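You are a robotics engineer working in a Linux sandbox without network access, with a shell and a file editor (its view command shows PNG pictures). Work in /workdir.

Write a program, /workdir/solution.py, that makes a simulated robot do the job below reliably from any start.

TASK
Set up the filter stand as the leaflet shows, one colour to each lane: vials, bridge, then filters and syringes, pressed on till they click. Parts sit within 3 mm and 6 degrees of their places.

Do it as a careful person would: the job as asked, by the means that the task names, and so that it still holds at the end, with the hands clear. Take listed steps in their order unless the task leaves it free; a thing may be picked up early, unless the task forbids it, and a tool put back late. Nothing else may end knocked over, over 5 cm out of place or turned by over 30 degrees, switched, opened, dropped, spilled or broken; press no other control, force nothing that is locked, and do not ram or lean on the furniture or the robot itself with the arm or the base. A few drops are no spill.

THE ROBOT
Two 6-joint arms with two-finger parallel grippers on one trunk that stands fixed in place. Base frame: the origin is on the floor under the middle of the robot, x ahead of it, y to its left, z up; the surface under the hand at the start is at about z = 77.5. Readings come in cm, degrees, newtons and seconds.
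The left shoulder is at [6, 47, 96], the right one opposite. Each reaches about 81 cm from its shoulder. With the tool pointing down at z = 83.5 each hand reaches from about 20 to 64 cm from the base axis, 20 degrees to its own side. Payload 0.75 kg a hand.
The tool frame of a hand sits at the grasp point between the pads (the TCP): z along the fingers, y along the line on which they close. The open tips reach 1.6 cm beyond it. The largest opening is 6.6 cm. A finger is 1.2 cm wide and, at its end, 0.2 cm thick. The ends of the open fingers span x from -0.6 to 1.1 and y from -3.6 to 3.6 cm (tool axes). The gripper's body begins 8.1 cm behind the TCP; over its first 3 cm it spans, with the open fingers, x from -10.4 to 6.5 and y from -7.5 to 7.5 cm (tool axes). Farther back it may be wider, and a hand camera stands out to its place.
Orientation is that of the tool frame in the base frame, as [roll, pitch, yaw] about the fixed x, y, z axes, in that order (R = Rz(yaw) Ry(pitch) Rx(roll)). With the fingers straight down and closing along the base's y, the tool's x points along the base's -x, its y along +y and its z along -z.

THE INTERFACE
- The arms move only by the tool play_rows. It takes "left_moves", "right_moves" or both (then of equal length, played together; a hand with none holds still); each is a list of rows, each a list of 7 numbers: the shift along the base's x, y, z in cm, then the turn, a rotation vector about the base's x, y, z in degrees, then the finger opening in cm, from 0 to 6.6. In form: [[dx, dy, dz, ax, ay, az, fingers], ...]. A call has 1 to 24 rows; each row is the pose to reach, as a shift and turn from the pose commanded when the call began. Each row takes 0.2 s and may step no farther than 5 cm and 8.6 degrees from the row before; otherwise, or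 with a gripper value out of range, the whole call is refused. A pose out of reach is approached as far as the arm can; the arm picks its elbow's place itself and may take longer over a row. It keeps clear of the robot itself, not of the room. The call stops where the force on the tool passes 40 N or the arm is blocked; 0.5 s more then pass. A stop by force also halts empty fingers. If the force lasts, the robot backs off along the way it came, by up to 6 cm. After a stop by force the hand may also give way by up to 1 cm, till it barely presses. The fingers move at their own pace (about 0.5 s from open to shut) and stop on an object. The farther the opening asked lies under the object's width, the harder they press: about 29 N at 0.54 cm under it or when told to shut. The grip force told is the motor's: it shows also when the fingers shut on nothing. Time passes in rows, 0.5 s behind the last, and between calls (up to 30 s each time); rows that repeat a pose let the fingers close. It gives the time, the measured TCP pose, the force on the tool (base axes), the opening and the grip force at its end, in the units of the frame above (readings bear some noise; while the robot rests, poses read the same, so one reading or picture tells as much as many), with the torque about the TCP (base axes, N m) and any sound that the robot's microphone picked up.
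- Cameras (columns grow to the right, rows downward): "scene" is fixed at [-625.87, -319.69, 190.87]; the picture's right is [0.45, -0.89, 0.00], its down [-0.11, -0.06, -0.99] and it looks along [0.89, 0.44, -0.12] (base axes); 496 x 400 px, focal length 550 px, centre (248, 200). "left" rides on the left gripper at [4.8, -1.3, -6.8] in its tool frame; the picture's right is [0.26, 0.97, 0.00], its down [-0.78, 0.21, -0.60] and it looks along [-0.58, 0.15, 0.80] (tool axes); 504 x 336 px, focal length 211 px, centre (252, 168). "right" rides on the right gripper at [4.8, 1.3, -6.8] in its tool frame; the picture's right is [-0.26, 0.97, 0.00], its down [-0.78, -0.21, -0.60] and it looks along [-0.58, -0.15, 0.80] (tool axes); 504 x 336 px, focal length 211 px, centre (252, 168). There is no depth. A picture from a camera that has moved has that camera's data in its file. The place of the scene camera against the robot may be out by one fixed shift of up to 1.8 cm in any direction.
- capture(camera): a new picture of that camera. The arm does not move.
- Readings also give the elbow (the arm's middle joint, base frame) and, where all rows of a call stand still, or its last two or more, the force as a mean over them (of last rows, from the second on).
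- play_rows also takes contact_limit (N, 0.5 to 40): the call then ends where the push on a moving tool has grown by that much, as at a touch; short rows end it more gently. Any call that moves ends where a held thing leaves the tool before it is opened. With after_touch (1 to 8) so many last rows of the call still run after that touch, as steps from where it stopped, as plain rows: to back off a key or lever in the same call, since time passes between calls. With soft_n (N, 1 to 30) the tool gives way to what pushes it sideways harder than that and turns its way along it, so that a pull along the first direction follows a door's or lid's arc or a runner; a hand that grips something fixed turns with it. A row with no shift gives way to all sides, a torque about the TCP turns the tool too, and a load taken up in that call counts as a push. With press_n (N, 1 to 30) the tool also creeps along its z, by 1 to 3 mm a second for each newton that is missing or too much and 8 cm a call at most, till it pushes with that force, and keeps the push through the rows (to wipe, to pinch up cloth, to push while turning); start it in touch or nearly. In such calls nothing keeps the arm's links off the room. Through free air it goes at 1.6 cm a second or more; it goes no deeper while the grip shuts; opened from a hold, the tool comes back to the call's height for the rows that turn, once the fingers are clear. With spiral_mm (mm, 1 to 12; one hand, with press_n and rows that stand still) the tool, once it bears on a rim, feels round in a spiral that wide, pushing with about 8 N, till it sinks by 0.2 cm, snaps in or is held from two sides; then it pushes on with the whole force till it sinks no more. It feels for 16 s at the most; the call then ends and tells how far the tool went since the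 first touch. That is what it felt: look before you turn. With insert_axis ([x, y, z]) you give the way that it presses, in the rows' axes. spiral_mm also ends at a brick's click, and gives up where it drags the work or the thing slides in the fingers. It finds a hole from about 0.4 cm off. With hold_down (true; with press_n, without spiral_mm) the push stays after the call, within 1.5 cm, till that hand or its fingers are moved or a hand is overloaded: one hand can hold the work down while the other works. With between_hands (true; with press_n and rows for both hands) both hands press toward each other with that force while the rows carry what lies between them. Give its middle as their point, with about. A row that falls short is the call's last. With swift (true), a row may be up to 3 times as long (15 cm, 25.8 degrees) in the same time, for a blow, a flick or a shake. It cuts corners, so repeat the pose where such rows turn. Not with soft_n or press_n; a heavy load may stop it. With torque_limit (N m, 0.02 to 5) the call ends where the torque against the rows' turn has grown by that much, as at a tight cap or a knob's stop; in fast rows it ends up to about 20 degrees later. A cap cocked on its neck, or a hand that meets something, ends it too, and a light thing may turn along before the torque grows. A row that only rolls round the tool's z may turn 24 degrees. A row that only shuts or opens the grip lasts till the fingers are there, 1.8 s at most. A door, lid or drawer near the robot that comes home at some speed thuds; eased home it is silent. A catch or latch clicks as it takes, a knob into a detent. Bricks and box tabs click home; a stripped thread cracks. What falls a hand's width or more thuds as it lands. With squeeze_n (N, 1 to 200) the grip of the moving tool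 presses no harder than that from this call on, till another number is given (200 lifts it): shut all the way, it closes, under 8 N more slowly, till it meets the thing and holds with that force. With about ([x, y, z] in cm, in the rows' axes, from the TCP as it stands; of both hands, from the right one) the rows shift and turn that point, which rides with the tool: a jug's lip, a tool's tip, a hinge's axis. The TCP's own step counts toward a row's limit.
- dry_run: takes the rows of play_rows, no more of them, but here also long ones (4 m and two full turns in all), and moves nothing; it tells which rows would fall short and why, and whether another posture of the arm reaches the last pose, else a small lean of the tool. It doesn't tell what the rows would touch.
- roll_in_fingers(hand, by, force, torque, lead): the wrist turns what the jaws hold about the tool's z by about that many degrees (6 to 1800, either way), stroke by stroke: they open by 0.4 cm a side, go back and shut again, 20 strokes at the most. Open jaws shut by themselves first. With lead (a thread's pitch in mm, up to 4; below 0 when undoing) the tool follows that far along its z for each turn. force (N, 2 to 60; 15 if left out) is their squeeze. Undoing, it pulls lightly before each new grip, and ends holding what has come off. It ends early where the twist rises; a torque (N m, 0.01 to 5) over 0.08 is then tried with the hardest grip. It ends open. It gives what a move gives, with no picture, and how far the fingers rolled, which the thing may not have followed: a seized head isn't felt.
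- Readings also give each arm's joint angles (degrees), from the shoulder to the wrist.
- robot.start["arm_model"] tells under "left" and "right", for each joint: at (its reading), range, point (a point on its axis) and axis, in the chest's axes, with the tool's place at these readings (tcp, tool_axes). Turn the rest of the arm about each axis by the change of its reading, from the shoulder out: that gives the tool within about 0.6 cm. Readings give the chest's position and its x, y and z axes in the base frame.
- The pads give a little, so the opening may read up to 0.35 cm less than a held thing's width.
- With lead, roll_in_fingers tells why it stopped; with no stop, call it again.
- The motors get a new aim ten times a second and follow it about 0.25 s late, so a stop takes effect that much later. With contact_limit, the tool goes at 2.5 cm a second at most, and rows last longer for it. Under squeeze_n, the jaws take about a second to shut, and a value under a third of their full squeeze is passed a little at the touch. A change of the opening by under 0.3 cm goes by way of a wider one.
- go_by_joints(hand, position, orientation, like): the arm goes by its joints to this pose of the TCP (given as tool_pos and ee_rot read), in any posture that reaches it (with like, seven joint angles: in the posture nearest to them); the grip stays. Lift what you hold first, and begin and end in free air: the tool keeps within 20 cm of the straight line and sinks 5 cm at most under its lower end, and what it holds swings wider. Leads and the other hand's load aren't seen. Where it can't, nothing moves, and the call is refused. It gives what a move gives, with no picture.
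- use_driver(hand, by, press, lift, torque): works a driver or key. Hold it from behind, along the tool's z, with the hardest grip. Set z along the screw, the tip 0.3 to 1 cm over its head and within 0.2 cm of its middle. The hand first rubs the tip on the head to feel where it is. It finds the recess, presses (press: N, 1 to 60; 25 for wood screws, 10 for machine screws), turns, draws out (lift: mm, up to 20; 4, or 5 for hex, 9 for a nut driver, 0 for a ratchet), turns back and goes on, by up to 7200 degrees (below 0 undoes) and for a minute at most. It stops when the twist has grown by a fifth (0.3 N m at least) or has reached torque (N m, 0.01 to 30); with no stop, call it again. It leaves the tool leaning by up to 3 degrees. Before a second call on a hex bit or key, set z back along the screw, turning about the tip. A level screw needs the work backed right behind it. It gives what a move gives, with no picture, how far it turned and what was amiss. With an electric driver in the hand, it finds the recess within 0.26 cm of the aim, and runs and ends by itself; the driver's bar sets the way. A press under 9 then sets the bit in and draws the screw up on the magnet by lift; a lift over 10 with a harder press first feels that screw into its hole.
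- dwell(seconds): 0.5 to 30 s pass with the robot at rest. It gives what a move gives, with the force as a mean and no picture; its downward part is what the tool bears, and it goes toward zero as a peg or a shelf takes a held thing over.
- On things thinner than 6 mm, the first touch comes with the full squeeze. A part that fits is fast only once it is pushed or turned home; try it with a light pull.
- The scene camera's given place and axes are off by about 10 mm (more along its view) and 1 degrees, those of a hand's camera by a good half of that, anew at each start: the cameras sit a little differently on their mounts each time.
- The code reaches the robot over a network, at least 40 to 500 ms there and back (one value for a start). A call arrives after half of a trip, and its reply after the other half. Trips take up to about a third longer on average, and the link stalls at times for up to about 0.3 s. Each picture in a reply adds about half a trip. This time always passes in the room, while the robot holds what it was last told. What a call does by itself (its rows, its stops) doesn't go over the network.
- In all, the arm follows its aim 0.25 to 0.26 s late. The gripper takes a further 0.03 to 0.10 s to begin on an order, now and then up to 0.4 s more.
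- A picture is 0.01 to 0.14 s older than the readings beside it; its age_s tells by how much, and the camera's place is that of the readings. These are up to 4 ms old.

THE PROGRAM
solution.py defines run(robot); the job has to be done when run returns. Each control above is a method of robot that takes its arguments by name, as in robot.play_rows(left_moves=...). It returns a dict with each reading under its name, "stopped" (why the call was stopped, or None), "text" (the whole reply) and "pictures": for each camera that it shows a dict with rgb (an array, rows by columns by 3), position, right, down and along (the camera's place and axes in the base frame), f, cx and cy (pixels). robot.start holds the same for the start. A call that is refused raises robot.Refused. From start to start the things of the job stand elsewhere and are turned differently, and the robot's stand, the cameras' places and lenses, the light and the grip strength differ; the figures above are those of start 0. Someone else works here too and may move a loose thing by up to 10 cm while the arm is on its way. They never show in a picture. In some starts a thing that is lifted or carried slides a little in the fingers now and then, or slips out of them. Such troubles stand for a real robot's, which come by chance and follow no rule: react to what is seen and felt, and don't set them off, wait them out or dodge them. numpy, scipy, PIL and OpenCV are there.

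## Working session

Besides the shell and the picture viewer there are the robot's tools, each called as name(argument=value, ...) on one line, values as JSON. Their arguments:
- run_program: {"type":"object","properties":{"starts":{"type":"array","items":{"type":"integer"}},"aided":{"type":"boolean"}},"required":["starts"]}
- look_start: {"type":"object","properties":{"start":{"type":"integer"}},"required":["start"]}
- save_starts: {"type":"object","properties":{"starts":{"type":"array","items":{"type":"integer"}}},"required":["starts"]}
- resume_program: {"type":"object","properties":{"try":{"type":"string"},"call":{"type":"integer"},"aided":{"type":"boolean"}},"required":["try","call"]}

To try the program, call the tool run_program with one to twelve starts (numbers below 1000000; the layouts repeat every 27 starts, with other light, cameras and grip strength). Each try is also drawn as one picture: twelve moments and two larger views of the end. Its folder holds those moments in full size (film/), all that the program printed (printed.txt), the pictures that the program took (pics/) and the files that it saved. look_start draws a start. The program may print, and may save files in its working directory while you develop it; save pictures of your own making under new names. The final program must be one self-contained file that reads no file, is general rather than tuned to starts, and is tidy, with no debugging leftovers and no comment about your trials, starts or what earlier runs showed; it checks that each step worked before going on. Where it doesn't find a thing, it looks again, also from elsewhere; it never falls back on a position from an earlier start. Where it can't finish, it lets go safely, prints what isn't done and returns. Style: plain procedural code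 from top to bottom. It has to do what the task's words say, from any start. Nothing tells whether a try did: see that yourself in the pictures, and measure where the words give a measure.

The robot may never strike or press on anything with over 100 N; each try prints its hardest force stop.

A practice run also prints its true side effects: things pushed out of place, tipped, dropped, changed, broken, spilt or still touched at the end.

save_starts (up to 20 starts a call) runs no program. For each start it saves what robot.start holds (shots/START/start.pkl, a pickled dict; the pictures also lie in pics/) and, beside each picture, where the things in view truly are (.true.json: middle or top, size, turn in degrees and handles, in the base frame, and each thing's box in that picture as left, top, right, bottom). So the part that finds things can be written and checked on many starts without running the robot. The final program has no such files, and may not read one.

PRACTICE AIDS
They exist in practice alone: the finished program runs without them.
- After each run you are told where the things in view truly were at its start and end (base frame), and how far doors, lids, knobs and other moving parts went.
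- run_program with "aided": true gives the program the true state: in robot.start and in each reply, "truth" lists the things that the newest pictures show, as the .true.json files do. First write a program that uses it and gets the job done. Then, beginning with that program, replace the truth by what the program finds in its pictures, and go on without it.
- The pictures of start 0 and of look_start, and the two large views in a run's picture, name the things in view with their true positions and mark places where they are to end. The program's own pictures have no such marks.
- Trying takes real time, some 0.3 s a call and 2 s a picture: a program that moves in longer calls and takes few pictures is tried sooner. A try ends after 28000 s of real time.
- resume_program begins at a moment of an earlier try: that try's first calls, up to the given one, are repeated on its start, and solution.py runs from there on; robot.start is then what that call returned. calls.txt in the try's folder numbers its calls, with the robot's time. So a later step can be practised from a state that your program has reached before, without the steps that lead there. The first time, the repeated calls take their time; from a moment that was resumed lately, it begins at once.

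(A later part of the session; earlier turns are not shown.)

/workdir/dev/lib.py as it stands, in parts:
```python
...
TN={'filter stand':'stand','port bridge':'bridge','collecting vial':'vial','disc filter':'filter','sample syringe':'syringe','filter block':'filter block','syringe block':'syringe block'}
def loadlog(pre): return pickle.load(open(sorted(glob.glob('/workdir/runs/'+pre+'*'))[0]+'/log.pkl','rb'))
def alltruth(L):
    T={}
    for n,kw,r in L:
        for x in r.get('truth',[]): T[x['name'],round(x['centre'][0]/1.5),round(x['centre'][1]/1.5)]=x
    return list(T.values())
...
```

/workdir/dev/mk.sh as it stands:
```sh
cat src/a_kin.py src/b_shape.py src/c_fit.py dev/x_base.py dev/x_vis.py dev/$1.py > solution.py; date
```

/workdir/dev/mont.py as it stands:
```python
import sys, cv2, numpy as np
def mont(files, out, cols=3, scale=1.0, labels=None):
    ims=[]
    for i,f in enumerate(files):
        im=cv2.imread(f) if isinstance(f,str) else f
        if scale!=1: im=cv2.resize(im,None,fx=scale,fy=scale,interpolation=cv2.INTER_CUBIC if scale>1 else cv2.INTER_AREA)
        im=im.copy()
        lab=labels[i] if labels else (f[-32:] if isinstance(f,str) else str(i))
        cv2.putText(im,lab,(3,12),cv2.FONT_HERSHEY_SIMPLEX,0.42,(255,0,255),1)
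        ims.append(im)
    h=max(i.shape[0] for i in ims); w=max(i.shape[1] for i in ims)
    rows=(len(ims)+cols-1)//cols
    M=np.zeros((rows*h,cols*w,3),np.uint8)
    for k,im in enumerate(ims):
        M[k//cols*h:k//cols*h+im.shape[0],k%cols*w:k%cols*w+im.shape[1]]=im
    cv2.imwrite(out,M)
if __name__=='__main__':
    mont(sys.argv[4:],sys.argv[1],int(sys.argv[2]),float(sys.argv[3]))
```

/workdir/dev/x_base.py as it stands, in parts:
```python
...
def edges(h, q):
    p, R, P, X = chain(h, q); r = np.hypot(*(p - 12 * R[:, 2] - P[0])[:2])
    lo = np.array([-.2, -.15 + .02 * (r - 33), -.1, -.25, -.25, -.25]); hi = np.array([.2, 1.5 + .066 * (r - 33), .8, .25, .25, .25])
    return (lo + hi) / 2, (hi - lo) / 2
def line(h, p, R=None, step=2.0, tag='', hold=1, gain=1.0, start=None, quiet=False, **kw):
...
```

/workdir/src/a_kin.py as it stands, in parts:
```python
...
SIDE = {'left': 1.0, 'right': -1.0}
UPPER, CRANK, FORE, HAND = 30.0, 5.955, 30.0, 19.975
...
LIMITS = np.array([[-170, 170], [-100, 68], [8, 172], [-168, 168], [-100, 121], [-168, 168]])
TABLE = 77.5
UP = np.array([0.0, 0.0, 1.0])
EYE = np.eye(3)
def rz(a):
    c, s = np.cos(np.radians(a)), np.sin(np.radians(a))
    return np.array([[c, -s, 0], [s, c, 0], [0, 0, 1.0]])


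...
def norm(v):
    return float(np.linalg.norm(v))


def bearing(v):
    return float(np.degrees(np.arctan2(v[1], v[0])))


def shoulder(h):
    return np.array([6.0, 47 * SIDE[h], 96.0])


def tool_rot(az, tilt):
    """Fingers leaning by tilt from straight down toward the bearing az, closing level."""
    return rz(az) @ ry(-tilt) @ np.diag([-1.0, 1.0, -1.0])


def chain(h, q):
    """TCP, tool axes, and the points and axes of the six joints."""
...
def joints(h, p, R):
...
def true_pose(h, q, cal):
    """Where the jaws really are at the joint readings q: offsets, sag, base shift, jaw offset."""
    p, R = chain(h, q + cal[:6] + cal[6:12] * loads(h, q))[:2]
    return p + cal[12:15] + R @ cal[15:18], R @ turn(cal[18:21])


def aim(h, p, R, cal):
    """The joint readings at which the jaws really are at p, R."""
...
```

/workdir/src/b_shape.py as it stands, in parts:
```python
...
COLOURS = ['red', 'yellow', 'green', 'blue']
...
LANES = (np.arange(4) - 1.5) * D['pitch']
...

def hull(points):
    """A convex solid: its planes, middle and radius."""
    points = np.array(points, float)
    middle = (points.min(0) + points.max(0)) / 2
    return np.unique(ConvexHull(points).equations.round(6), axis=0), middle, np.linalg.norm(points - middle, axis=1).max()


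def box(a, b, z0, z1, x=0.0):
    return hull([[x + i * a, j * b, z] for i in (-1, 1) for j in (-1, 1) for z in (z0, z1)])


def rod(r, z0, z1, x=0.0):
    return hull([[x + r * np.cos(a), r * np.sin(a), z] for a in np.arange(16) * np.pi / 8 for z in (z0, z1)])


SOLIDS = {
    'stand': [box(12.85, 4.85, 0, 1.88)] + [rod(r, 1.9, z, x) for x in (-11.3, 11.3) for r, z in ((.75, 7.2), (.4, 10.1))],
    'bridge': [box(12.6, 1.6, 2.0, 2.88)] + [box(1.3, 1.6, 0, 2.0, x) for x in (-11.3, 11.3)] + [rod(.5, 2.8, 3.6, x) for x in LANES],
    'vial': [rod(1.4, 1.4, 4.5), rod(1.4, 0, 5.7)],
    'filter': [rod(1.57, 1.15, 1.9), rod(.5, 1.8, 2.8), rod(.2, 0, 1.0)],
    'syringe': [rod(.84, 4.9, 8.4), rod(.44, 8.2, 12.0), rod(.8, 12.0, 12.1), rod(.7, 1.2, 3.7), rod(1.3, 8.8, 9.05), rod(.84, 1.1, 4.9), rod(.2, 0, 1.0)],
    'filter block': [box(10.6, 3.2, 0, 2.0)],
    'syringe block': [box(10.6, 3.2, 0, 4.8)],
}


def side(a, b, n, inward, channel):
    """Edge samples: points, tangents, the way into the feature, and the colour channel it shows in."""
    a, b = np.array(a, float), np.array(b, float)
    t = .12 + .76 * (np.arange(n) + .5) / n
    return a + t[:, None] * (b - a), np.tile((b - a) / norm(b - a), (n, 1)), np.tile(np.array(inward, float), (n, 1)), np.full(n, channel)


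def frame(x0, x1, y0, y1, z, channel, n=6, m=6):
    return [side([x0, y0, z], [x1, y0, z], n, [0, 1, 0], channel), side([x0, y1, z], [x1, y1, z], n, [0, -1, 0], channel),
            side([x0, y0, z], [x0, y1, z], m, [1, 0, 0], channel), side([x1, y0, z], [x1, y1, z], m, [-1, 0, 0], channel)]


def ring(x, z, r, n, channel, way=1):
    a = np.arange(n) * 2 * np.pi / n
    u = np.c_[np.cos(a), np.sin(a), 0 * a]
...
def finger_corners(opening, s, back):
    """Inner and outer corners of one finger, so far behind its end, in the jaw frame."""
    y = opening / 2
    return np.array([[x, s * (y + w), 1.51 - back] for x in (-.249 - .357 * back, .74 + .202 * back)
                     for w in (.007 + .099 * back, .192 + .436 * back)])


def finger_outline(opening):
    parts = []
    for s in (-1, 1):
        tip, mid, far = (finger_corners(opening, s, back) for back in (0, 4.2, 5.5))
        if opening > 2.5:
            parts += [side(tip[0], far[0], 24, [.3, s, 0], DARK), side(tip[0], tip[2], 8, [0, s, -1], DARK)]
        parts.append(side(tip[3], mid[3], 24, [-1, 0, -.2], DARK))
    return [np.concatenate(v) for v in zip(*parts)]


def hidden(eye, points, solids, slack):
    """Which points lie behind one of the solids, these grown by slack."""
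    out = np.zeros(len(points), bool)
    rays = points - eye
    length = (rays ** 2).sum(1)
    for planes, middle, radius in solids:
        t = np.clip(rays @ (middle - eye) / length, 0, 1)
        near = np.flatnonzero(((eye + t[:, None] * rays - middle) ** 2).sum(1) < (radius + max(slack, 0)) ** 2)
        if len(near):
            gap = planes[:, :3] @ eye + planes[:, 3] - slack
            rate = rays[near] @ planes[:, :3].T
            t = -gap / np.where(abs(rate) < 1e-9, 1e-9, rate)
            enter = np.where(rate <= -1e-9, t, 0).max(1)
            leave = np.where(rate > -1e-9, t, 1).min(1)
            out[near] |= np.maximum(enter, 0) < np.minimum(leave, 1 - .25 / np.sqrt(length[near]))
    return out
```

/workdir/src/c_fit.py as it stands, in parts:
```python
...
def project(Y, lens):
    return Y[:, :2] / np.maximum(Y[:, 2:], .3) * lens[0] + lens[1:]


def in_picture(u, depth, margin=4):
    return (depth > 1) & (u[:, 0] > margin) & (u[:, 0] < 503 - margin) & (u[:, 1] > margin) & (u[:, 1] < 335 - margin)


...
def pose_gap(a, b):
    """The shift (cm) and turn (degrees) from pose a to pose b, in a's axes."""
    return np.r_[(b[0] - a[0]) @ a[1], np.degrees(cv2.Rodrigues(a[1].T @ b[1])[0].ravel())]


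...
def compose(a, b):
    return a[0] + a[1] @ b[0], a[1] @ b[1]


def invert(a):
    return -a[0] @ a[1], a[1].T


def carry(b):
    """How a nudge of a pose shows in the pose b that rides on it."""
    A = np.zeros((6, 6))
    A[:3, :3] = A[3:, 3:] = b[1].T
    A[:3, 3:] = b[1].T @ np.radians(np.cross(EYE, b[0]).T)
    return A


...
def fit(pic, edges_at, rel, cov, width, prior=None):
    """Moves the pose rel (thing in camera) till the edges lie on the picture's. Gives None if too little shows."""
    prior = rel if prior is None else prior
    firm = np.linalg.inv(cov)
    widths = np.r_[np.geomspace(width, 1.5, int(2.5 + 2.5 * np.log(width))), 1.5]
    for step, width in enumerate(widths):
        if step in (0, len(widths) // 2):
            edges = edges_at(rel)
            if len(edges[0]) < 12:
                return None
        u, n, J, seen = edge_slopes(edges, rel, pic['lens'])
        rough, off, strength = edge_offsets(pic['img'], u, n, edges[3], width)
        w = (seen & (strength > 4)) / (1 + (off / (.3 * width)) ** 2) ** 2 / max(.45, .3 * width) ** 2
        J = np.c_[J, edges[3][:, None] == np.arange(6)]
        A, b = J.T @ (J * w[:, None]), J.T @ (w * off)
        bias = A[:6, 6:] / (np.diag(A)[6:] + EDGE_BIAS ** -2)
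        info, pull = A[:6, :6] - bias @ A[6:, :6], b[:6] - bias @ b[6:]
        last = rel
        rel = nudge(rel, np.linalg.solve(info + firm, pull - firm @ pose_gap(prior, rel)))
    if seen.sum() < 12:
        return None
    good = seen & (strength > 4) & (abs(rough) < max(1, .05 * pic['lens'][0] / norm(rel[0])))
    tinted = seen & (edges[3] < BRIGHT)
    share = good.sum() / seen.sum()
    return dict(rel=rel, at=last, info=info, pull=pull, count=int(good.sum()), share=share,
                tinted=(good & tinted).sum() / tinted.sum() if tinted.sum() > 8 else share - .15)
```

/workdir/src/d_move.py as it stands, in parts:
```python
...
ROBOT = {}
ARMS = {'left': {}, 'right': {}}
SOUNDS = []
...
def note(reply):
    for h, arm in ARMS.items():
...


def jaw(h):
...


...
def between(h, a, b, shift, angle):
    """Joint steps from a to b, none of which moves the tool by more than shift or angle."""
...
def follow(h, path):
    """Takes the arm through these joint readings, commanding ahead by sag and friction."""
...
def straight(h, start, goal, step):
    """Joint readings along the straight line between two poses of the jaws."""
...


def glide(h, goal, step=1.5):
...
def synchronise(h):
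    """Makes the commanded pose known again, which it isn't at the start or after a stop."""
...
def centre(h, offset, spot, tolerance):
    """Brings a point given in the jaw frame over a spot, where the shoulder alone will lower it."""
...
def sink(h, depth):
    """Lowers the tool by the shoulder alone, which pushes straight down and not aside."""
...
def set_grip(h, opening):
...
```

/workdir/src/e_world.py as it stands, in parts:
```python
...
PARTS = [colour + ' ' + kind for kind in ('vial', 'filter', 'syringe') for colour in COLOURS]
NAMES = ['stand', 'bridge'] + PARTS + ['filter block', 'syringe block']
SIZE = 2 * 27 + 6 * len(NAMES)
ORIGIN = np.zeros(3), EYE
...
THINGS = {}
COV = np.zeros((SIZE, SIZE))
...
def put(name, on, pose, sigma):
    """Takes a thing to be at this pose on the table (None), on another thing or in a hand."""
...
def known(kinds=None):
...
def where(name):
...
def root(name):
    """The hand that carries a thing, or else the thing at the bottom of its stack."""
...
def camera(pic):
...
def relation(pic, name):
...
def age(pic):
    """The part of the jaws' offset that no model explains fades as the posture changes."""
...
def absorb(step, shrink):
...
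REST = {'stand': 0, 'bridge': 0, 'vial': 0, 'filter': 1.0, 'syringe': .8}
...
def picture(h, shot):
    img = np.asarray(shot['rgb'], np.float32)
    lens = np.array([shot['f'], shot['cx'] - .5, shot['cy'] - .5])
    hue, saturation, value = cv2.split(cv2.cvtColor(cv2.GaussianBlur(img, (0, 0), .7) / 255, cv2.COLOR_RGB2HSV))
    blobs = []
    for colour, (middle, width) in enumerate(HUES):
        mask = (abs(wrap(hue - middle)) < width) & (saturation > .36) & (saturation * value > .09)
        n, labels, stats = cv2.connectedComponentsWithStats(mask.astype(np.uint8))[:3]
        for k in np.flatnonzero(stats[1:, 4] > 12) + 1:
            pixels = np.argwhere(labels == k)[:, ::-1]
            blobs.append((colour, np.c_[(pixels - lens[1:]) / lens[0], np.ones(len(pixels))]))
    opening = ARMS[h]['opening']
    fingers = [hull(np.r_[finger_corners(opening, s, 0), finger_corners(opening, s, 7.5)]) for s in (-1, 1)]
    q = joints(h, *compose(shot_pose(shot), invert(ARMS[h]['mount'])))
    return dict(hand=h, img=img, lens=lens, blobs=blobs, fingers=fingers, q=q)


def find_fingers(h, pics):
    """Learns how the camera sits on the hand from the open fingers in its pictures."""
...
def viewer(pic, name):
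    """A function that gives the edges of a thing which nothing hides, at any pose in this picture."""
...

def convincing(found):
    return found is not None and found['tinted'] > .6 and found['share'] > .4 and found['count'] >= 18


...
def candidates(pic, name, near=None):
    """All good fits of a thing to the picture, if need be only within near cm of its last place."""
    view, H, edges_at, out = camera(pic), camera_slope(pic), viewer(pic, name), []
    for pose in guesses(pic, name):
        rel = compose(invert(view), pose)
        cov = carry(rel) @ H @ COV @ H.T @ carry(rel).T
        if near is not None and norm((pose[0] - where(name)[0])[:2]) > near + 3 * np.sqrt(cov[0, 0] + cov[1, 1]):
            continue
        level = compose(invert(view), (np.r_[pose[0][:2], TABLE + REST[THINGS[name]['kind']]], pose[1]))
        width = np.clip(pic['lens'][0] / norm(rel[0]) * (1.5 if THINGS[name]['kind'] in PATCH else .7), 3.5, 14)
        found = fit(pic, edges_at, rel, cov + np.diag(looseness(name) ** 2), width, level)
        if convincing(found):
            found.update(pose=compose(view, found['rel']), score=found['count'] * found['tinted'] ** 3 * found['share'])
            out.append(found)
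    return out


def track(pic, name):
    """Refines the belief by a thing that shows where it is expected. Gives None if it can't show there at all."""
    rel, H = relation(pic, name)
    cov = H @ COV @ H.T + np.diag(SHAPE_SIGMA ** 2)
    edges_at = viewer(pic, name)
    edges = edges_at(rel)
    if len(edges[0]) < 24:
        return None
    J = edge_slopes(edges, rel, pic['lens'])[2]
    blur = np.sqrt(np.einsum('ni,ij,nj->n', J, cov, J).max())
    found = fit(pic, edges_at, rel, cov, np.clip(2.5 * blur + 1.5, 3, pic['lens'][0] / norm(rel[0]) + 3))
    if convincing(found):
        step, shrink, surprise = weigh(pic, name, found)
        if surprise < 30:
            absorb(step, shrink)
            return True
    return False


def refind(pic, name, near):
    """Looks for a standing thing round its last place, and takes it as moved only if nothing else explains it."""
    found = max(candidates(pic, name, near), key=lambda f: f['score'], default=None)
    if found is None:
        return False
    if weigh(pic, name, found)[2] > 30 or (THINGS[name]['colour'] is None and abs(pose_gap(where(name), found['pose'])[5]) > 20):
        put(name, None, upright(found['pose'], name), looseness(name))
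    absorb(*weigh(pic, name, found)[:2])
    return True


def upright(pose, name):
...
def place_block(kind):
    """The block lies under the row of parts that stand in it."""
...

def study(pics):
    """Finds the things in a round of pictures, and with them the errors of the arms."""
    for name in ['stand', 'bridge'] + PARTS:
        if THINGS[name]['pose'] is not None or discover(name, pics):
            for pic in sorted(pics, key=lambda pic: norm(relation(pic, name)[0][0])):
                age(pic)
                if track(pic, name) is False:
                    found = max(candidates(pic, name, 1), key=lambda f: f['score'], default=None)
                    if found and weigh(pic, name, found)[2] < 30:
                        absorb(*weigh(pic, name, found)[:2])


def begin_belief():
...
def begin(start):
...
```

```bash
cd /workdir; python3 - <<'E'
s=open('src/b_shape.py').read()
old=s[s.index('def hull'):s.index('def side(')]
new='''def hull(points):
    """A convex solid: its planes, middle, radius and points."""
    points = np.array(points, float)
    middle = (points.min(0) + points.max(0)) / 2
    planes = np.unique(ConvexHull(points).equations.round(6), axis=0)
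    return planes, middle, np.linalg.norm(points - middle, axis=1).max(), points


def span(a, b):
    return np.linspace(a, b, 2 + int(norm(np.subtract(b, a))))


def hexahedron(corners):
    corners = np.array(corners, float)
    wires = [span(corners[i], corners[i + k]) for k in (1, 2, 4) for i in range(8) if not i & k]
    return (*hull(corners)[:3], np.concatenate(wires))


def box(a, b, z0, z1, x=0.0, y=0.0):
    return hexahedron([[x + i * a, y + j * b, z] for i in (-1, 1) for j in (-1, 1) for z in (z0, z1)])


def rod(r, z0, z1, x=0.0):
    return hull([[x + r * np.cos(a), r * np.sin(a), z] for a in np.arange(16) * np.pi / 8 for z in span(z0, z1)])


def cloud(solids):
    points = np.concatenate([solid[3] for solid in solids])
    return points[np.unique(np.round(points / .7), axis=0, return_index=True)[1]]


SOLIDS = {
    'stand': [box(12.85, 4.85, 0, 1.88)] + [rod(r, 1.9, z, x) for x in (-11.3, 11.3) for r, z in ((.75, 7.2), (.4, 10.1))],
    'bridge': [box(12.6, 1.6, 2.0, 2.82)] + [box(1.3, 1.6, 0, 2.0, x) for x in (-11.3, 11.3)] + [rod(.5, 2.8, 3.6, x) for x in LANES],
    'vial': [rod(1.4, 1.4, 4.5), rod(1.4, 0, 5.7)],
    'filter': [rod(1.57, 1.15, 1.9), rod(.5, 1.8, 2.8), rod(.2, 0, 1.0)],
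    'syringe': [rod(.84, 4.9, 8.4), rod(.44, 8.2, 12.0), rod(.8, 12.0, 12.1), rod(.7, 1.2, 3.7), rod(1.3, 8.8, 9.05),
                rod(.84, 1.1, 4.9), rod(.2, 0, 1.0)],
    'filter block': [box(10.6, 3.2, 0, 2.0)],
    'syringe block': [box(10.6, 3.2, 0, 4.8)],
    'monitor': [box(18.3, 2.8, 4.5, 36.3, 0, 2.3), box(10, 9.5, 0, 2.5, 0, 4.5)],
}
CLOUDS = {kind: cloud(solids) for kind, solids in SOLIDS.items()}


'''
s=s.replace(old,new).replace("for planes, middle, radius in solids:","for planes, middle, radius, _ in solids:")
s=s.replace('''def finger_outline''','''def fingers(opening, length):
    return [hexahedron(np.r_[finger_corners(opening, s, 0), finger_corners(opening, s, length)]) for s in (-1, 1)]


def finger_outline''')
open('src/b_shape.py','w').write(s)

s=open('src/c_fit.py').read()
s=s.replace('''    share = good.sum() / seen.sum()
    return dict(rel=rel, at=last, info=info, pull=pull, count=int(good.sum()), share=share,
                tinted=(good & tinted).sum() / tinted.sum() if tinted.sum() > 8 else share - .15)''','''    return dict(rel=rel, at=last, info=info, pull=pull, count=int(good.sum()), share=good.sum() / seen.sum(),
                tinted=int(tinted.sum()), match=good[tinted if tinted.sum() > 8 else seen].mean())''')
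open('src/c_fit.py','w').write(s)

s=open('src/e_world.py').read()
s=s.replace("['filter block', 'syringe block']\n","['filter block', 'syringe block', 'monitor']\n",1)
s=s.replace('''    fingers = [hull(np.r_[finger_corners(opening, s, 0), finger_corners(opening, s, 7.5)]) for s in (-1, 1)]
''','').replace("    opening = ARMS[h]['opening']\n    q = joints","    screen = np.where((abs(hue - 232) < 28) & (saturation > .12) & (value < .45), 1, np.where(value < .2, 0, -1))\n    q = joints")
s=s.replace("blobs=blobs, fingers=fingers, q=q)","blobs=blobs, screen=screen.astype(np.int8), fingers=fingers(ARMS[h]['opening'], 7.5), q=q)")
s=s.replace('''def convincing(found):
    return found is not None and found['tinted'] > .6 and found['share'] > .4 and found['count'] >= 18
''','''def convincing(found, match=.48):
    return found is not None and found['match'] > match and found['share'] > .35 and found['count'] >= 16
''')
s=s.replace("        if convincing(found):\n            found.update(pose=compose(view, found['rel']), score=found['count'] * found['tinted'] ** 3 * found['share'])","        if convincing(found, .55) and found['tinted'] >= 40:\n            found.update(pose=compose(view, found['rel']), score=found['count'] * found['match'] ** 4)")
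s=s.replace('''        if surprise < 30:
            absorb(step, shrink)
            return True
    return False
''','''        if surprise < 30:
            absorb(step, shrink)
            explain(pic, edges, found['rel'])
            return True
    return False


def explain(pic, edges, rel):
    """Takes the coloured spots that belong to a thing out of those that are still to be explained."""
    P = edges[0] @ rel[1].T + rel[0]
    for colour in range(4):
        u = (P[:, :2] / P[:, 2:])[edges[3] == colour].astype(np.float32)
        if len(u) > 2:
            rim = cv2.convexHull(u)
            pic['blobs'] = [(k, rays) for k, rays in pic['blobs']
                            if k != colour or cv2.pointPolygonTest(rim, rays[:, :2].mean(0).tolist(), False) < 0]
''')
s=s.replace('''def study(pics):''','''def place_monitor(pics):
    """Lays the monitor's screen, and the frame round it, over the dark blue in the pictures."""
    pics = [pic for pic in pics if (pic['screen'] > 0).sum() > 2500]
    rim = [(x, z) for x in (-1, 1) for z in (-1, -.4, .4, 1)] + [(x, z) for x in (-.5, 0, .5) for z in (-1, 1)]
    points = np.array([[x * (15 + e), 0, 20.5 + z * (12.5 + e)] for e in (-4, -.8, 1.2) for x, z in rim])
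    signs = np.repeat([1, 1, -1], len(rim))
    best, score = np.array([55.0, 0, -90]), 0
    for counts, steps in (((8, 30, 4), (3, 3, 15)), ((5, 5, 4), (1, 1, 4)), ((3, 3, 3), (.4, .4, 1))):
        grid = best + np.stack(np.meshgrid(*(np.arange(-n, n + 1) * d for n, d in zip(counts, steps))), -1).reshape(-1, 3)
        c, s = np.cos(np.radians(grid[:, 2:])), np.sin(np.radians(grid[:, 2:]))
        P = np.stack([grid[:, :1] + c * points[:, 0], grid[:, 1:2] + s * points[:, 0], TABLE + 0 * c + points[:, 2]], -1)
        scores = np.zeros(len(grid))
        for pic in pics:
            eye, axes = camera(pic)
            Y = (P.reshape(-1, 3) - eye) @ axes
            u = project(Y, pic['lens'])
            column, row = np.clip(u, 0, [503, 335]).astype(int).T
            scores += (in_picture(u, Y[:, 2]) * (pic['screen'][row, column] + .25)).reshape(len(grid), -1) @ signs
        best, score = grid[scores.argmax()], scores.max()
    if score > 30:
        put('monitor', None, (np.r_[best[:2], TABLE], rz(best[2])), np.zeros(6))


def study(pics):''')
open('src/e_world.py','w').write(s)
E
cat > src/f_plan.py <<'E'


# ---------------------------------------------------------------- keeping clear of things

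OTHER = {'left': 'right', 'right': 'left'}
BODY = [box(4, 7.5, -11.1, -8.1), box(1.85, 3.5, -11, -6.2, 5.35), box(3.7, 4, -14, -9, -6.7), box(5, 5, -24, -11)]
BODY_POINTS = cloud(BODY)[::4]
LIMB = 5.5
HOME = (21, 31, 108, -40, 4)


def view_pose(h, view):
    x, y, z, az, tilt = view
    return np.array([x, y * SIDE[h], z], float), tool_rot(az * SIDE[h], tilt)


def placed(points, pose):
    return points @ pose[1].T + pose[0]


def placed_planes(planes, pose):
    normals = planes[:, :3] @ pose[1].T
    return np.c_[normals, planes[:, 3] - normals @ pose[0]]


def backed(pose, back, up, aside=0.0):
    """A jaw pose drawn back along the fingers, raised and shifted along the closing line."""
    return pose[0] + pose[1] @ [0, aside, -back] + up * UP, pose[1]


def surroundings(h, skip=None, other=None):
    """What a hand has to keep clear of. The other hand is where it is, or at the pose and opening given."""
    things = [(where(name), THINGS[name]['kind']) for name in known() if root(name) != h and name != skip]
    pose, opening = other or (jaw(OTHER[h]), ARMS[OTHER[h]]['opening'])
    links = chain(OTHER[h], joints(OTHER[h], *pose))[2]
    limbs = np.concatenate([np.linspace(a, b, 12) for a, b in (links[1:3], links[2:4])])
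    points = np.concatenate([placed(CLOUDS[kind], at) for at, kind in things]
                            + [placed(solid[3], pose) for solid in BODY + fingers(opening, 9.6)] + [limbs])
    boxes = [placed_planes(solid[0], at) for at, kind in things for solid in SOLIDS[kind] if len(solid[0]) == 6]
    far = max(placed(CLOUDS[THINGS[name]['kind']], where(name))[:, 0].max() for name in known() if name != 'monitor')
    return dict(points=points, radii=np.r_[np.zeros(len(points) - len(limbs)), np.full(len(limbs), LIMB)],
                boxes=np.array(boxes).reshape(-1, 6, 4), far=max(far, 58))


def outfit(opening, load=None):
    """The fingers, and the thing that they carry, as solids and points in the jaw frame."""
    solids = fingers(opening, 9.6)
    planes, points = [solid[0] for solid in solids], [finger_corners(opening, s, back) for s in (-1, 1) for back in (0, 3, 6)]
    if load is not None:
        pose, kind = THINGS[load]['pose'], THINGS[load]['kind']
        planes += [placed_planes(solid[0], pose) for solid in SOLIDS[kind]]
        points += [placed(CLOUDS[kind][::3], pose)]
    return planes, np.concatenate(points)


def gaps(h, pose, worn, scene):
    """Room left beside the hand and under it (cm). Body and forearm count double, as they are less well known."""
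    local = (scene['points'] - pose[0]) @ pose[1]
    near = abs(local + [0, 0, 3]).max(1) < 24
    local, radii = local[near], scene['radii'][near]
    beside = [((local @ planes[:, :3].T + planes[:, 3]).max(1) - radii).min(initial=9) for planes in [s[0] for s in BODY] + worn[0]]
    elbow, wrist = chain(h, joints(h, *pose))[2][2:4]
    offsets, along = scene['points'] - elbow, wrist - elbow
    offsets = offsets - np.clip(offsets @ along / FORE ** 2, 0, 1)[:, None] * along
    limb = (np.sqrt((offsets ** 2).sum(1)) - scene['radii']).min() - LIMB
    P = placed(np.r_[BODY_POINTS, worn[1]], pose)
    under = np.minimum(P[:, 2] - TABLE, (scene['boxes'][..., :3] @ P.T + scene['boxes'][..., 3:]).max(1).min(0, initial=9))
    body = under[:len(BODY_POINTS)].min(), (scene['far'] + 3 + .3 * (P[:, 2] - TABLE) - P[:, 0]).min()
    return min((min(limb, *beside[:len(BODY)], *body) - .3) / 2, *beside[len(BODY):]), under[len(BODY_POINTS):].min()


def strain(h, pose):
    """How awkward the arm's posture is at a jaw pose; infinite where the pose is out of reach."""
    q = joints(h, *pose) - ARMS[h]['cal'][:6] * [1, 1, 0, 1, 1, 1]
    if q[2] < 24 or q[4] < 16 or (q < LIMITS[:, 0] + 6).any() or (q > LIMITS[:, 1] - 6).any():
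        return np.inf
    excess = np.maximum(0, [(48 - q[2]) / 10, (32 - q[4]) / 10, (q[4] - 105) / 10, (abs(q[5]) - 140) / 15, (abs(q[3]) - 100) / 25])
    return float(excess @ excess + (q[3] / 70) ** 2)


# ---------------------------------------------------------------- choosing holds and ways

# z: height of the grip on the thing; depth: how far behind that the TCP stays; width: what the shut fingers read;
# wide and loose: openings to take it and to let go; up: rise while drawing back; lift: till it is free; dip: mouth to seat
GRIPS = {
    'vial': dict(z=4.3, depth=.3, width=2.4, wide=4.8, loose=3.7, up=2, lift=3, dip=1.25, tilts=(35, 20, 50, 5, 62)),
    'bridge': dict(z=2.4, depth=.1, width=3.17, wide=5.2, loose=4.6, up=2, lift=4, dip=3.0, tilts=(20, 5, 28, -12, 38, -28, 46)),
    'filter': dict(z=2.0, depth=.6, width=3.16, wide=4.3, loose=4.1, up=2, lift=3, dip=.75, tilts=(25, 36, 12, 46, 51)),
    'syringe': dict(z=5.7, depth=.3, width=1.54, wide=3.6, loose=3.2, up=0, lift=5.5, dip=.67, tilts=(50, 60, 70)),
}
WORST = 40.0


def hold_pose(kind, tilt, x=0.0, az=0.0, z=None):
    """The jaws in the frame of the thing that they hold."""
    R = tool_rot(az, tilt)
    return np.array([x, 0, GRIPS[kind]['z'] if z is None else z]) - R @ [.25, 0, GRIPS[kind]['depth']], R


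def holds(kind):
    """All ways to hold a thing, the best first, each with its cost."""
    tilts = list(enumerate(GRIPS[kind]['tilts']))
    if kind != 'bridge':
        return [(.5 * k, hold_pose(kind, tilt)) for k, tilt in tilts]
    options = [(.3 * k + (x / 4) ** 2, hold_pose(kind, tilt, x, az)) for k, tilt in tilts for x in (0, -5, 5, -9.6, 9.6) for az in (0, 180)]
    return sorted(((cost, hold) for cost, hold in options
                   if all((((CLOUDS[kind] - hold[0]) @ hold[1]) @ s[0][:, :3].T + s[0][:, 3]).max(1).min() > .6 for s in BODY)),
                  key=lambda option: option[0])


def turned(hold, angle):
    return compose((np.zeros(3), rz(angle)), hold)


def turns(kind):
    return [0] if kind == 'bridge' else range(-180, 180, 10)


def station_cost(h, kind, pose, worn, scene, limit):
    """The cost of coming to a jaw pose, gripping or letting go there, and leaving it."""
    grip = GRIPS[kind]
    poses = [backed(pose, 0, .5), backed(pose, 4, grip['up']), backed(pose, 0, grip['lift']), backed(pose, 2, grip['up'] / 2)]
    cost = max(strain(h, at) for at in poses[:3])
    least = np.full(2, 9.0)
    for at in poses:
        total = cost + (np.maximum(0, [1.5, .45] - least) ** 2).sum() * 6
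        if total >= limit or least.min() < .15:
            return np.inf
        least = np.minimum(least, gaps(h, at, worn, scene))
    return cost + (np.maximum(0, [1.5, .45] - least) ** 2).sum() * 6 if least.min() >= .15 else np.inf


def best_turn(h, kind, pose, hold, opening, scene, limit=WORST):
    """The cheapest way round to apply a hold to a thing at this pose: its cost and the turned hold."""
    best, worn = (np.inf, None), outfit(opening)
    options = [(strain(h, compose(pose, turned(hold, angle))), angle) for angle in turns(kind)]
    for least, angle in sorted(options):
        if least < min(limit, best[0]):
            cost = station_cost(h, kind, compose(pose, turned(hold, angle)), worn, scene, min(limit, best[0]))
            if cost < min(limit, best[0]):
                best = cost, turned(hold, angle)
    return best


def scenes(name):
    """The surroundings of either hand while the other one is parked."""
    return {h: surroundings(h, name, (view_pose(OTHER[h], HOME), 6.6)) for h in ARMS}


def plan_carry(name, start, goal, around, limit=WORST):
    """The best hand and hold to carry a thing from one pose to another: cost, hand, hold."""
    kind = THINGS[name]['kind']
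    best = limit, None, None
    for cost, hold in holds(kind):
        for h in ARMS:
            if cost < best[0]:
                there = best_turn(h, kind, goal, hold, GRIPS[kind]['loose'], around[h], best[0] - cost)[0]
                here, first = best_turn(h, kind, start, hold, GRIPS[kind]['wide'], around[h], best[0] - cost - there)
                if cost + there + here < best[0]:
                    best = cost + there + here, h, first
    return best


def room_along(h, stops, worn, scene, ends):
    """By how much a way through these joint readings keeps the room wanted, and the least room on it."""
    path = [q for a, b in zip(stops, stops[1:]) for q in between(h, a, b, 2.5, 8)]
    poses = [true_pose(h, q, ARMS[h]['cal']) for q in stops[:1] + path]
    run = np.cumsum([max(norm(gap[:3]), norm(gap[3:]) / 6) for gap in map(pose_gap, poses, poses[1:])])
    room = np.array([min(gaps(h, pose, worn, scene)) for pose in poses[1:]])
    wanted = np.minimum(2, np.minimum(.7 * ends[0] + .12 * run, .7 * ends[1] + .12 * (run[-1] - run)))
    return (room - wanted).min(), room.min() - min(.2, *ends)


def find_way(h, goal):
    """Joint readings at which to stop on a clear way to the goal: lifted by the shoulder, or by way of home."""
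    arm = ARMS[h]
    worn, scene = outfit(max(arm['opening'], arm['grip']), carried(h)), surroundings(h)
    start, home = arm['q'], aim(h, *view_pose(h, HOME), arm['cal'])
    ends = [min(gaps(h, true_pose(h, q, arm['cal']), worn, scene)) for q in (start, goal)]

    def lifted(q, rise):
        reach = norm((chain(h, q)[0] - shoulder(h))[:2])
        return [q - [0, min(35, np.degrees(rise / reach)), 0, 0, 0, 0]] if rise else []
    best = -np.inf, None
    rises = sorted(((a, b) for a in (0, 5, 11, 19) for b in (0, 5, 11, 19)), key=sum)
    for middle in ([], [home]):
        for a, b in rises:
            stops = [start] + lifted(start, a) + middle + lifted(goal, b) + [goal]
            margin, room = room_along(h, stops, worn, scene, ends)
            if margin >= 0:
                return stops
            if room >= 0 and margin > best[0]:
                best = margin, stops
    return best[1] if ends[1] > 0 else None


def carried(h):
    return next((name for name in known() if THINGS[name]['on'] == h), None)


def travel(h, pose):
    arm = ARMS[h]
    if not arm['exact']:
        synchronise(h)
    stops = find_way(h, aim(h, *pose, arm['cal'])) if np.isfinite(strain(h, pose)) else None
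    return stops is not None and follow(h, eased(h, stops))


def eased(h, stops):
    path = []
    for a, b in zip(stops, stops[1:]):
        n = 1 + int(np.ceil(1.3 * len(between(h, a, b, 4.5, 8))))
        t = np.arange(1, n + 1) / n
        path += [a + (b - a) * v for v in t - .11 * np.sin(2 * np.pi * t)]
    return path
E
cat > src/g_job.py <<'E'


# ---------------------------------------------------------------- looking

ROUND = [(23, 44, 104, 0, 12), (27, 28, 108, 8, 20), (24, 16, 104, 0, 0), (33, 3, 106, -48, 10), (37, 12, 105, -12, 14),
         (35, 15, 103, 30, 14), HOME]
WOBBLE = {'hand': [.02, .02, .02, .3, .3, .3], 'slid': [.5, .1, .5, 3, 10, 3], 'bridge': [.04, .04, .02, .8, .05, .15]}


def capture(h):
    pic = picture(h, ROBOT['it'].capture(camera=h)['pictures'][h])
    ARMS[h].update(q=pic['q'], picture=pic)
    return pic


def loosen(name, sigma):
    """Allows for a thing having shifted. For one in a hand, sigma is along and about the jaw's axes."""
    thing = THINGS[name]
    A = carry(thing['pose']) if thing['on'] in ARMS else np.eye(6)
    noise = A @ np.diag(np.square(sigma)) @ A.T
    if thing['colour'] is not None:
        noise[5] = noise[:, 5] = 0
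    COV[thing['states'], thing['states']] += noise


def look(h, wanted=None):
    """Takes a picture and updates all that shows in it. Gives the names of the things that were seen."""
    pic = capture(h)
    age(pic)
    for hand in ARMS:
        if carried(hand):
            loosen(carried(hand), WOBBLE['hand'])
    names = [name for name in known() if name != 'monitor' and norm(where(name)[0] - camera(pic)[0]) < 55]
    seen = {name: track(pic, name) for name in names}
    for name in names:
        thing = THINGS[name]
        if not seen[name] and thing['on'] in ARMS and (seen[name] is False or name == wanted):
            loosen(name, WOBBLE['slid'])
            seen[name] = track(pic, name)
        elif not seen[name] and thing['on'] is None and thing['kind'] in REST and (seen[name] is False or name == wanted):
            seen[name] = refind(pic, name, 13)
    return {name for name in names if seen[name]}


def park(h):
    if norm(jaw(h)[0] - view_pose(h, HOME)[0]) > 4:
        return travel(h, view_pose(h, HOME))
    return True


def survey():
    """Both hands look over the table from above; the pictures give the things' places and the arms' errors."""
    pics = []
    for h, arm in ARMS.items():
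        follow(h, eased(h, [arm['q'], aim(h, *view_pose(h, HOME), arm['cal'])]))
        synchronise(h)
    for h, arm in ARMS.items():
        for view in ROUND:
            q = aim(h, *view_pose(h, view), arm['cal'])
            follow(h, eased(h, [arm['q'], q]))
            pics.append(capture(h))
        find_fingers(h, pics[-len(ROUND):])
    begin_belief()
    study(pics)
    for kind in ('filter', 'syringe'):
        place_block(kind)
    place_monitor(pics)
    for pic in pics:
        age(pic)
        for name in known(['filter block', 'syringe block']):
            track(pic, name)
    return pics


# ---------------------------------------------------------------- taking and fitting one part

SEATED = {'vial': [.06, .06, .05, 1.5, 1.5, .01], 'bridge': [.08, .08, .05, 2, .2, .4],
          'filter': [.03, .03, .05, 1, 1, .01], 'syringe': [.05, .05, .05, 1.5, 1.5, .01]}
FEEL = [(0, 0), (0, 0), (.15, 0), (-.15, 0), (0, .15), (0, -.15)]


def seat(name):
    """The thing that a part sits on when it is in its place, and its pose on that."""
    kind, colour = THINGS[name]['kind'], THINGS[name]['colour']
    if kind == 'bridge':
        return 'stand', (7.1 * UP, EYE)
    if kind == 'syringe':
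        return COLOURS[colour] + ' filter', (2.13 * UP, EYE)
    return ('stand', (np.array([LANES[colour], 0, .65]), EYE)) if kind == 'vial' else ('bridge', (np.array([LANES[colour], 0, 2.85]), EYE))


def goal_of(name):
    parent, pose = seat(name)
    return compose(where(parent), pose)


def holding(h, name):
    return abs(ARMS[h]['opening'] - GRIPS[THINGS[name]['kind']]['width']) < .55


def draw_back(h, kind):
    start = jaw(h)
    near, far = backed(start, 1, GRIPS[kind]['up'] / 4), backed(start, 4, GRIPS[kind]['up'])
    return follow(h, straight(h, start, near, .5) + straight(h, near, far, 1.5))


def take(h, name, hold):
    """Grips a thing with this hold, after two looks at it. Gives False if it wasn't there or isn't held."""
    kind = THINGS[name]['kind']
    grip, planned = GRIPS[kind], compose(where(name), hold)
    ARMS[h]['grip'] = grip['wide']
    for back, up in ((7, 7), (4, grip['up'])):
        if travel(h, backed(compose(where(name), hold), back, up)):
            seen = name in look(h, name)
            grasp = compose(where(name), hold)
            if norm(pose_gap(planned, grasp) / [2, 2, 2, 10, 10, 10]) > 1:
                return False
        else:
            seen = False
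    if not seen:
        return False
    near, above = backed(grasp, 1, .3 + grip['up'] / 6), backed(grasp, 0, .25)
    if follow(h, straight(h, jaw(h), near, 1) + straight(h, near, above, .4)):
        centre(h, np.zeros(3), grasp[0], .1)
        for _ in range(2):
            if jaw(h)[0][2] - grasp[0][2] > .1:
                sink(h, min(.6, jaw(h)[0][2] - grasp[0][2]))
        pose = compose(invert(jaw(h)), where(name))
        set_grip(h, 0)
        if holding(h, name):
            pose[0][1] -= (pose[0] + pose[1] @ (hold[0] + hold[1] @ [.25, 0, grip['depth']]))[1]
            put(name, h, pose, np.full(6, .01))
            loosen(name, [.15, .03, .15, 1, 3, 1])
            return True
        set_grip(h, grip['wide'])
    draw_back(h, kind)
    return False


def viewpoint(h, name, parent, hover):
    """A pose near the hover pose from which the camera sees what the part is to sit on."""
    arm, kind = ARMS[h], THINGS[name]['kind']
    now, worn, scene = arm['q'], outfit(arm['opening'], name), surroundings(h)
    level = np.cross(hover[1][:, 1], UP)
    best = -np.inf, hover
    for back, aside, up in ((b, a, u) for b in (0, 3, 5.5, 8) for a in (0, -3, 3) for u in ((4, 8) if kind == 'vial' else (1.5, 4))):
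        pose = hover[0] - back * level + aside * hover[1][:, 1] + up * UP, hover[1]
        if strain(h, pose) < WORST and min(gaps(h, pose, worn, scene)) > .8:
            arm['q'] = aim(h, *pose, arm['cal'])
            pic = dict(arm['picture'], q=arm['q'], fingers=fingers(arm['opening'], 7.5))
            count = len(viewer(pic, parent)(relation(pic, parent)[0])[0])
            best = max(best, (min(count, 60) - 2 * norm(pose[0] - hover[0]) - strain(h, pose), pose), key=lambda v: v[0])
    arm['q'] = now
    return best[1]


def press_on(h, name, spot):
    """Lowers a filter or syringe into its mouth in small steps till it snaps in."""
    dip, tip = GRIPS[THINGS[name]['kind']]['dip'], THINGS[name]['pose'][0]
    lag = 0
    for _ in range(14):
        z = where(name)[0][2]
        if z > spot[2] + dip + .1 and lag < .4:
            centre(h, tip, spot + dip * UP, .04)
            z = where(name)[0][2]
        step = np.clip(z - spot[2] - dip - .2, .25, .6)
        moved = sink(h, step)
        lag += step - z + where(name)[0][2]
        if 'snap' in SOUNDS or 'click' in SOUNDS:
            return True
        if not moved or lag > 1.0 or where(name)[0][2] < spot[2] - .6:
            break
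    return False


def set_down(h, name, spot, pose):
    """Lowers a vial or the bridge straight on to its seat."""
    dip, foot = GRIPS[THINGS[name]['kind']]['dip'], THINGS[name]['pose'][0]
    centre(h, foot, spot + dip * UP, .05)
    if not glide(h, backed(pose, 0, .15), .3):
        return False
    for _ in range(3):
        if where(name)[0][2] - spot[2] > .15:
            sink(h, .25)
    return where(name)[0][2] - spot[2] < .35


def let_go(h, name, parent, pose):
    kind = THINGS[name]['kind']
    set_grip(h, GRIPS[kind]['loose'])
    put(name, parent, pose, SEATED[kind])
    if kind in ('filter', 'syringe'):
        loosen('bridge', WOBBLE['bridge'])
    draw_back(h, kind)


def fit_part(h, name):
    """Carries the part in the hand to its place and fits it there. Gives False if it is still held, or lost."""
    kind = THINGS[name]['kind']
    grip, (parent, pose) = GRIPS[kind], seat(name)
    for offset in FEEL:
        hold = invert(THINGS[name]['pose'])
        cost, first = best_turn(h, kind, goal_of(name), hold, grip['loose'], surroundings(h))
        if first is None:
            return False
        angle = bearing((first[1] @ hold[1].T)[:, 0])

        def jaws(rise):
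            return backed(compose(goal_of(name), turned(invert(THINGS[name]['pose']), angle)), 0, rise)
        hover, planned = grip['dip'] + .8, goal_of(name)
        if not travel(h, viewpoint(h, name, parent, jaws(hover))) or not holding(h, name):
            if not holding(h, name):
                return False
            continue
        seen = look(h, 'stand')
        if norm(pose_gap(planned, goal_of(name)) / [1.5, 1.5, 1.5, 8, 8, 8]) > 1 or not seen & {parent, 'bridge', 'stand'} - {name}:
            continue
        above = jaws(hover + 1)
        follow(h, straight(h, jaw(h), above, 1.5) + straight(h, above, jaws(hover), .4))
        seen |= look(h, name)
        if not holding(h, name):
            return False
        if name not in seen:
            continue
        if norm(pose_gap(jaw(h), jaws(hover)) / [.5, .5, .5, 1, 1, 1] * [1, 1, 1, 1, 1, 1]) > 1:
            glide(h, jaws(hover), .4)
            look(h, name)
        shift = np.r_[offset, 0] @ rz(bearing(jaw(h)[1][:, 1])).T
        spot = goal_of(name)[0] + shift
        SOUNDS.clear()
        if press_on(h, name, spot) if kind in ('filter', 'syringe') else set_down(h, name, spot, (jaws(0)[0] + shift, jaws(0)[1])):
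            let_go(h, name, parent, pose)
            return name in look(h, name)
        glide(h, jaws(hover + .5), .5)
    return False


def deliver(name):
    for _ in range(4):
        cost, h, hold = plan_carry(name, where(name), goal_of(name), scenes(name))
        if h is None:
            return False
        park(OTHER[h])
        if take(h, name, hold):
            glide(h, backed(jaw(h), 0, GRIPS[THINGS[name]['kind']]['lift']), .8)
            return fit_part(h, name)
    return False


def lane_order(kind):
    """The far lanes first, so that the hand doesn't have to reach over finished ones."""
    names = [name for name in PARTS if THINGS[name]['kind'] == kind]
    h = min(ARMS, key=lambda h: norm(where('stand')[0] - shoulder(h)) + (0 if kind == 'vial' else 15 * SIDE[h]))
    return sorted(names, key=lambda name: -norm(goal_of(name)[0] - shoulder(h)))


def run(robot):
    ROBOT['it'] = robot
    begin(robot.start)
    survey()
    for kind in ('vial', 'bridge', 'filter', 'syringe'):
        for name in ['bridge'] if kind == 'bridge' else lane_order(kind):
            if not deliver(name):
                print('not done:', name)
                return
    for h in ARMS:
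        park(h)
E
cat > dev/t9.py <<'E'
exec(open('/workdir/dev/lib.py').read())
for run in [r.split('/')[-1] for r in sorted(glob.glob('/workdir/runs/02[23]_*')) if os.path.exists(r+'/log.pkl')]:
    L=loadlog(run); COV[:]=0; begin(L[0][2]); pics=[]
    for n,kw,r in L[1:]:
        if n=='capture': pics.append(picture(kw['camera'],r['pictures'][kw['camera']]))
        else: note(r)
    for h in ARMS: find_fingers(h,[p for p in pics if p['hand']==h])
    begin_belief(); t0=time.time(); study(pics); t1=time.time(); place_monitor(pics); t2=time.time()
    T=alltruth(L); m=[x for x in T if x['name']=='monitor']
    E=[norm(where(n)[0][:2]-min([x for x in T if TN.get(x['name'])==THINGS[n]['kind']],key=lambda x:norm(where(n)[0][:2]-x['centre'][:2]))['centre'][:2]) for n in known() if n!='monitor']
    print(run,'%.1f %.1f'%(t1-t0,t2-t1),len(E),'%.2f'%max(E),THINGS['monitor']['pose'] and (where('monitor')[0],round(bearing(where('monitor')[1][:,0]))),m and np.array(m[0]['centre'])+rz(-102)@[0,-4.45,0])
E
python3 dev/t9.py
```

```text
022_start33 6.1 0.2 14 0.50 (array([ 49.4, -45. ,  77.5]), -102) [ 50.05 -45.67  95.5 ]
022_start37 6.6 0.2 14 0.96 (array([ 45. , -40. ,  77.5]), -103) [ 45.05 -40.67  95.5 ]
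023_start27 5.3 0.2 14 0.51 (array([ 52.6, -39.4,  77.5]), -71) [ 45.05 -40.67  95.5 ]
023_start29 4.7 0.1 14 0.32 (array([ 50.4, -66.4,  77.5]), -99) [ 50.05 -65.67  95.5 ]
023_start31 4.5 0.2 14 0.83 (array([ 55. , -59. ,  77.5]), -103) [ 55.05 -60.67  95.5 ]
023_start34 4.0 0.1 14 1.18 (array([ 57.8, -59.6,  77.5]), -45) [ 50.05 -65.67  95.5 ]
023_start35 4.7 0.1 14 1.03 (array([ 52.2, -69.4,  77.5]), -48) [ 45.05 -75.67  95.5 ]
023_start38 4.2 0.1 14 0.45 (array([ 49.4, -65. ,  77.5]), -103) [ 50.05 -65.67  95.5 ]
023_start40 5.2 0.2 14 0.49 (array([ 58.4, -60.4,  77.5]), -86) [ 55.05 -60.67  95.5 ]
023_start45 6.8 0.2 14 0.43 (array([ 51. , -40.4,  77.5]), -77) [ 45.05 -40.67  95.5 ]
023_start49 4.4 0.1 14 1.12 (array([ 56.6, -55. ,  77.5]), -52) [ 50.05 -60.67  95.5 ]
023_start51 5.1 0.2 14 0.36 (array([ 50. , -44.6,  77.5]), -103) [ 50.05 -45.67  95.5 ]
```

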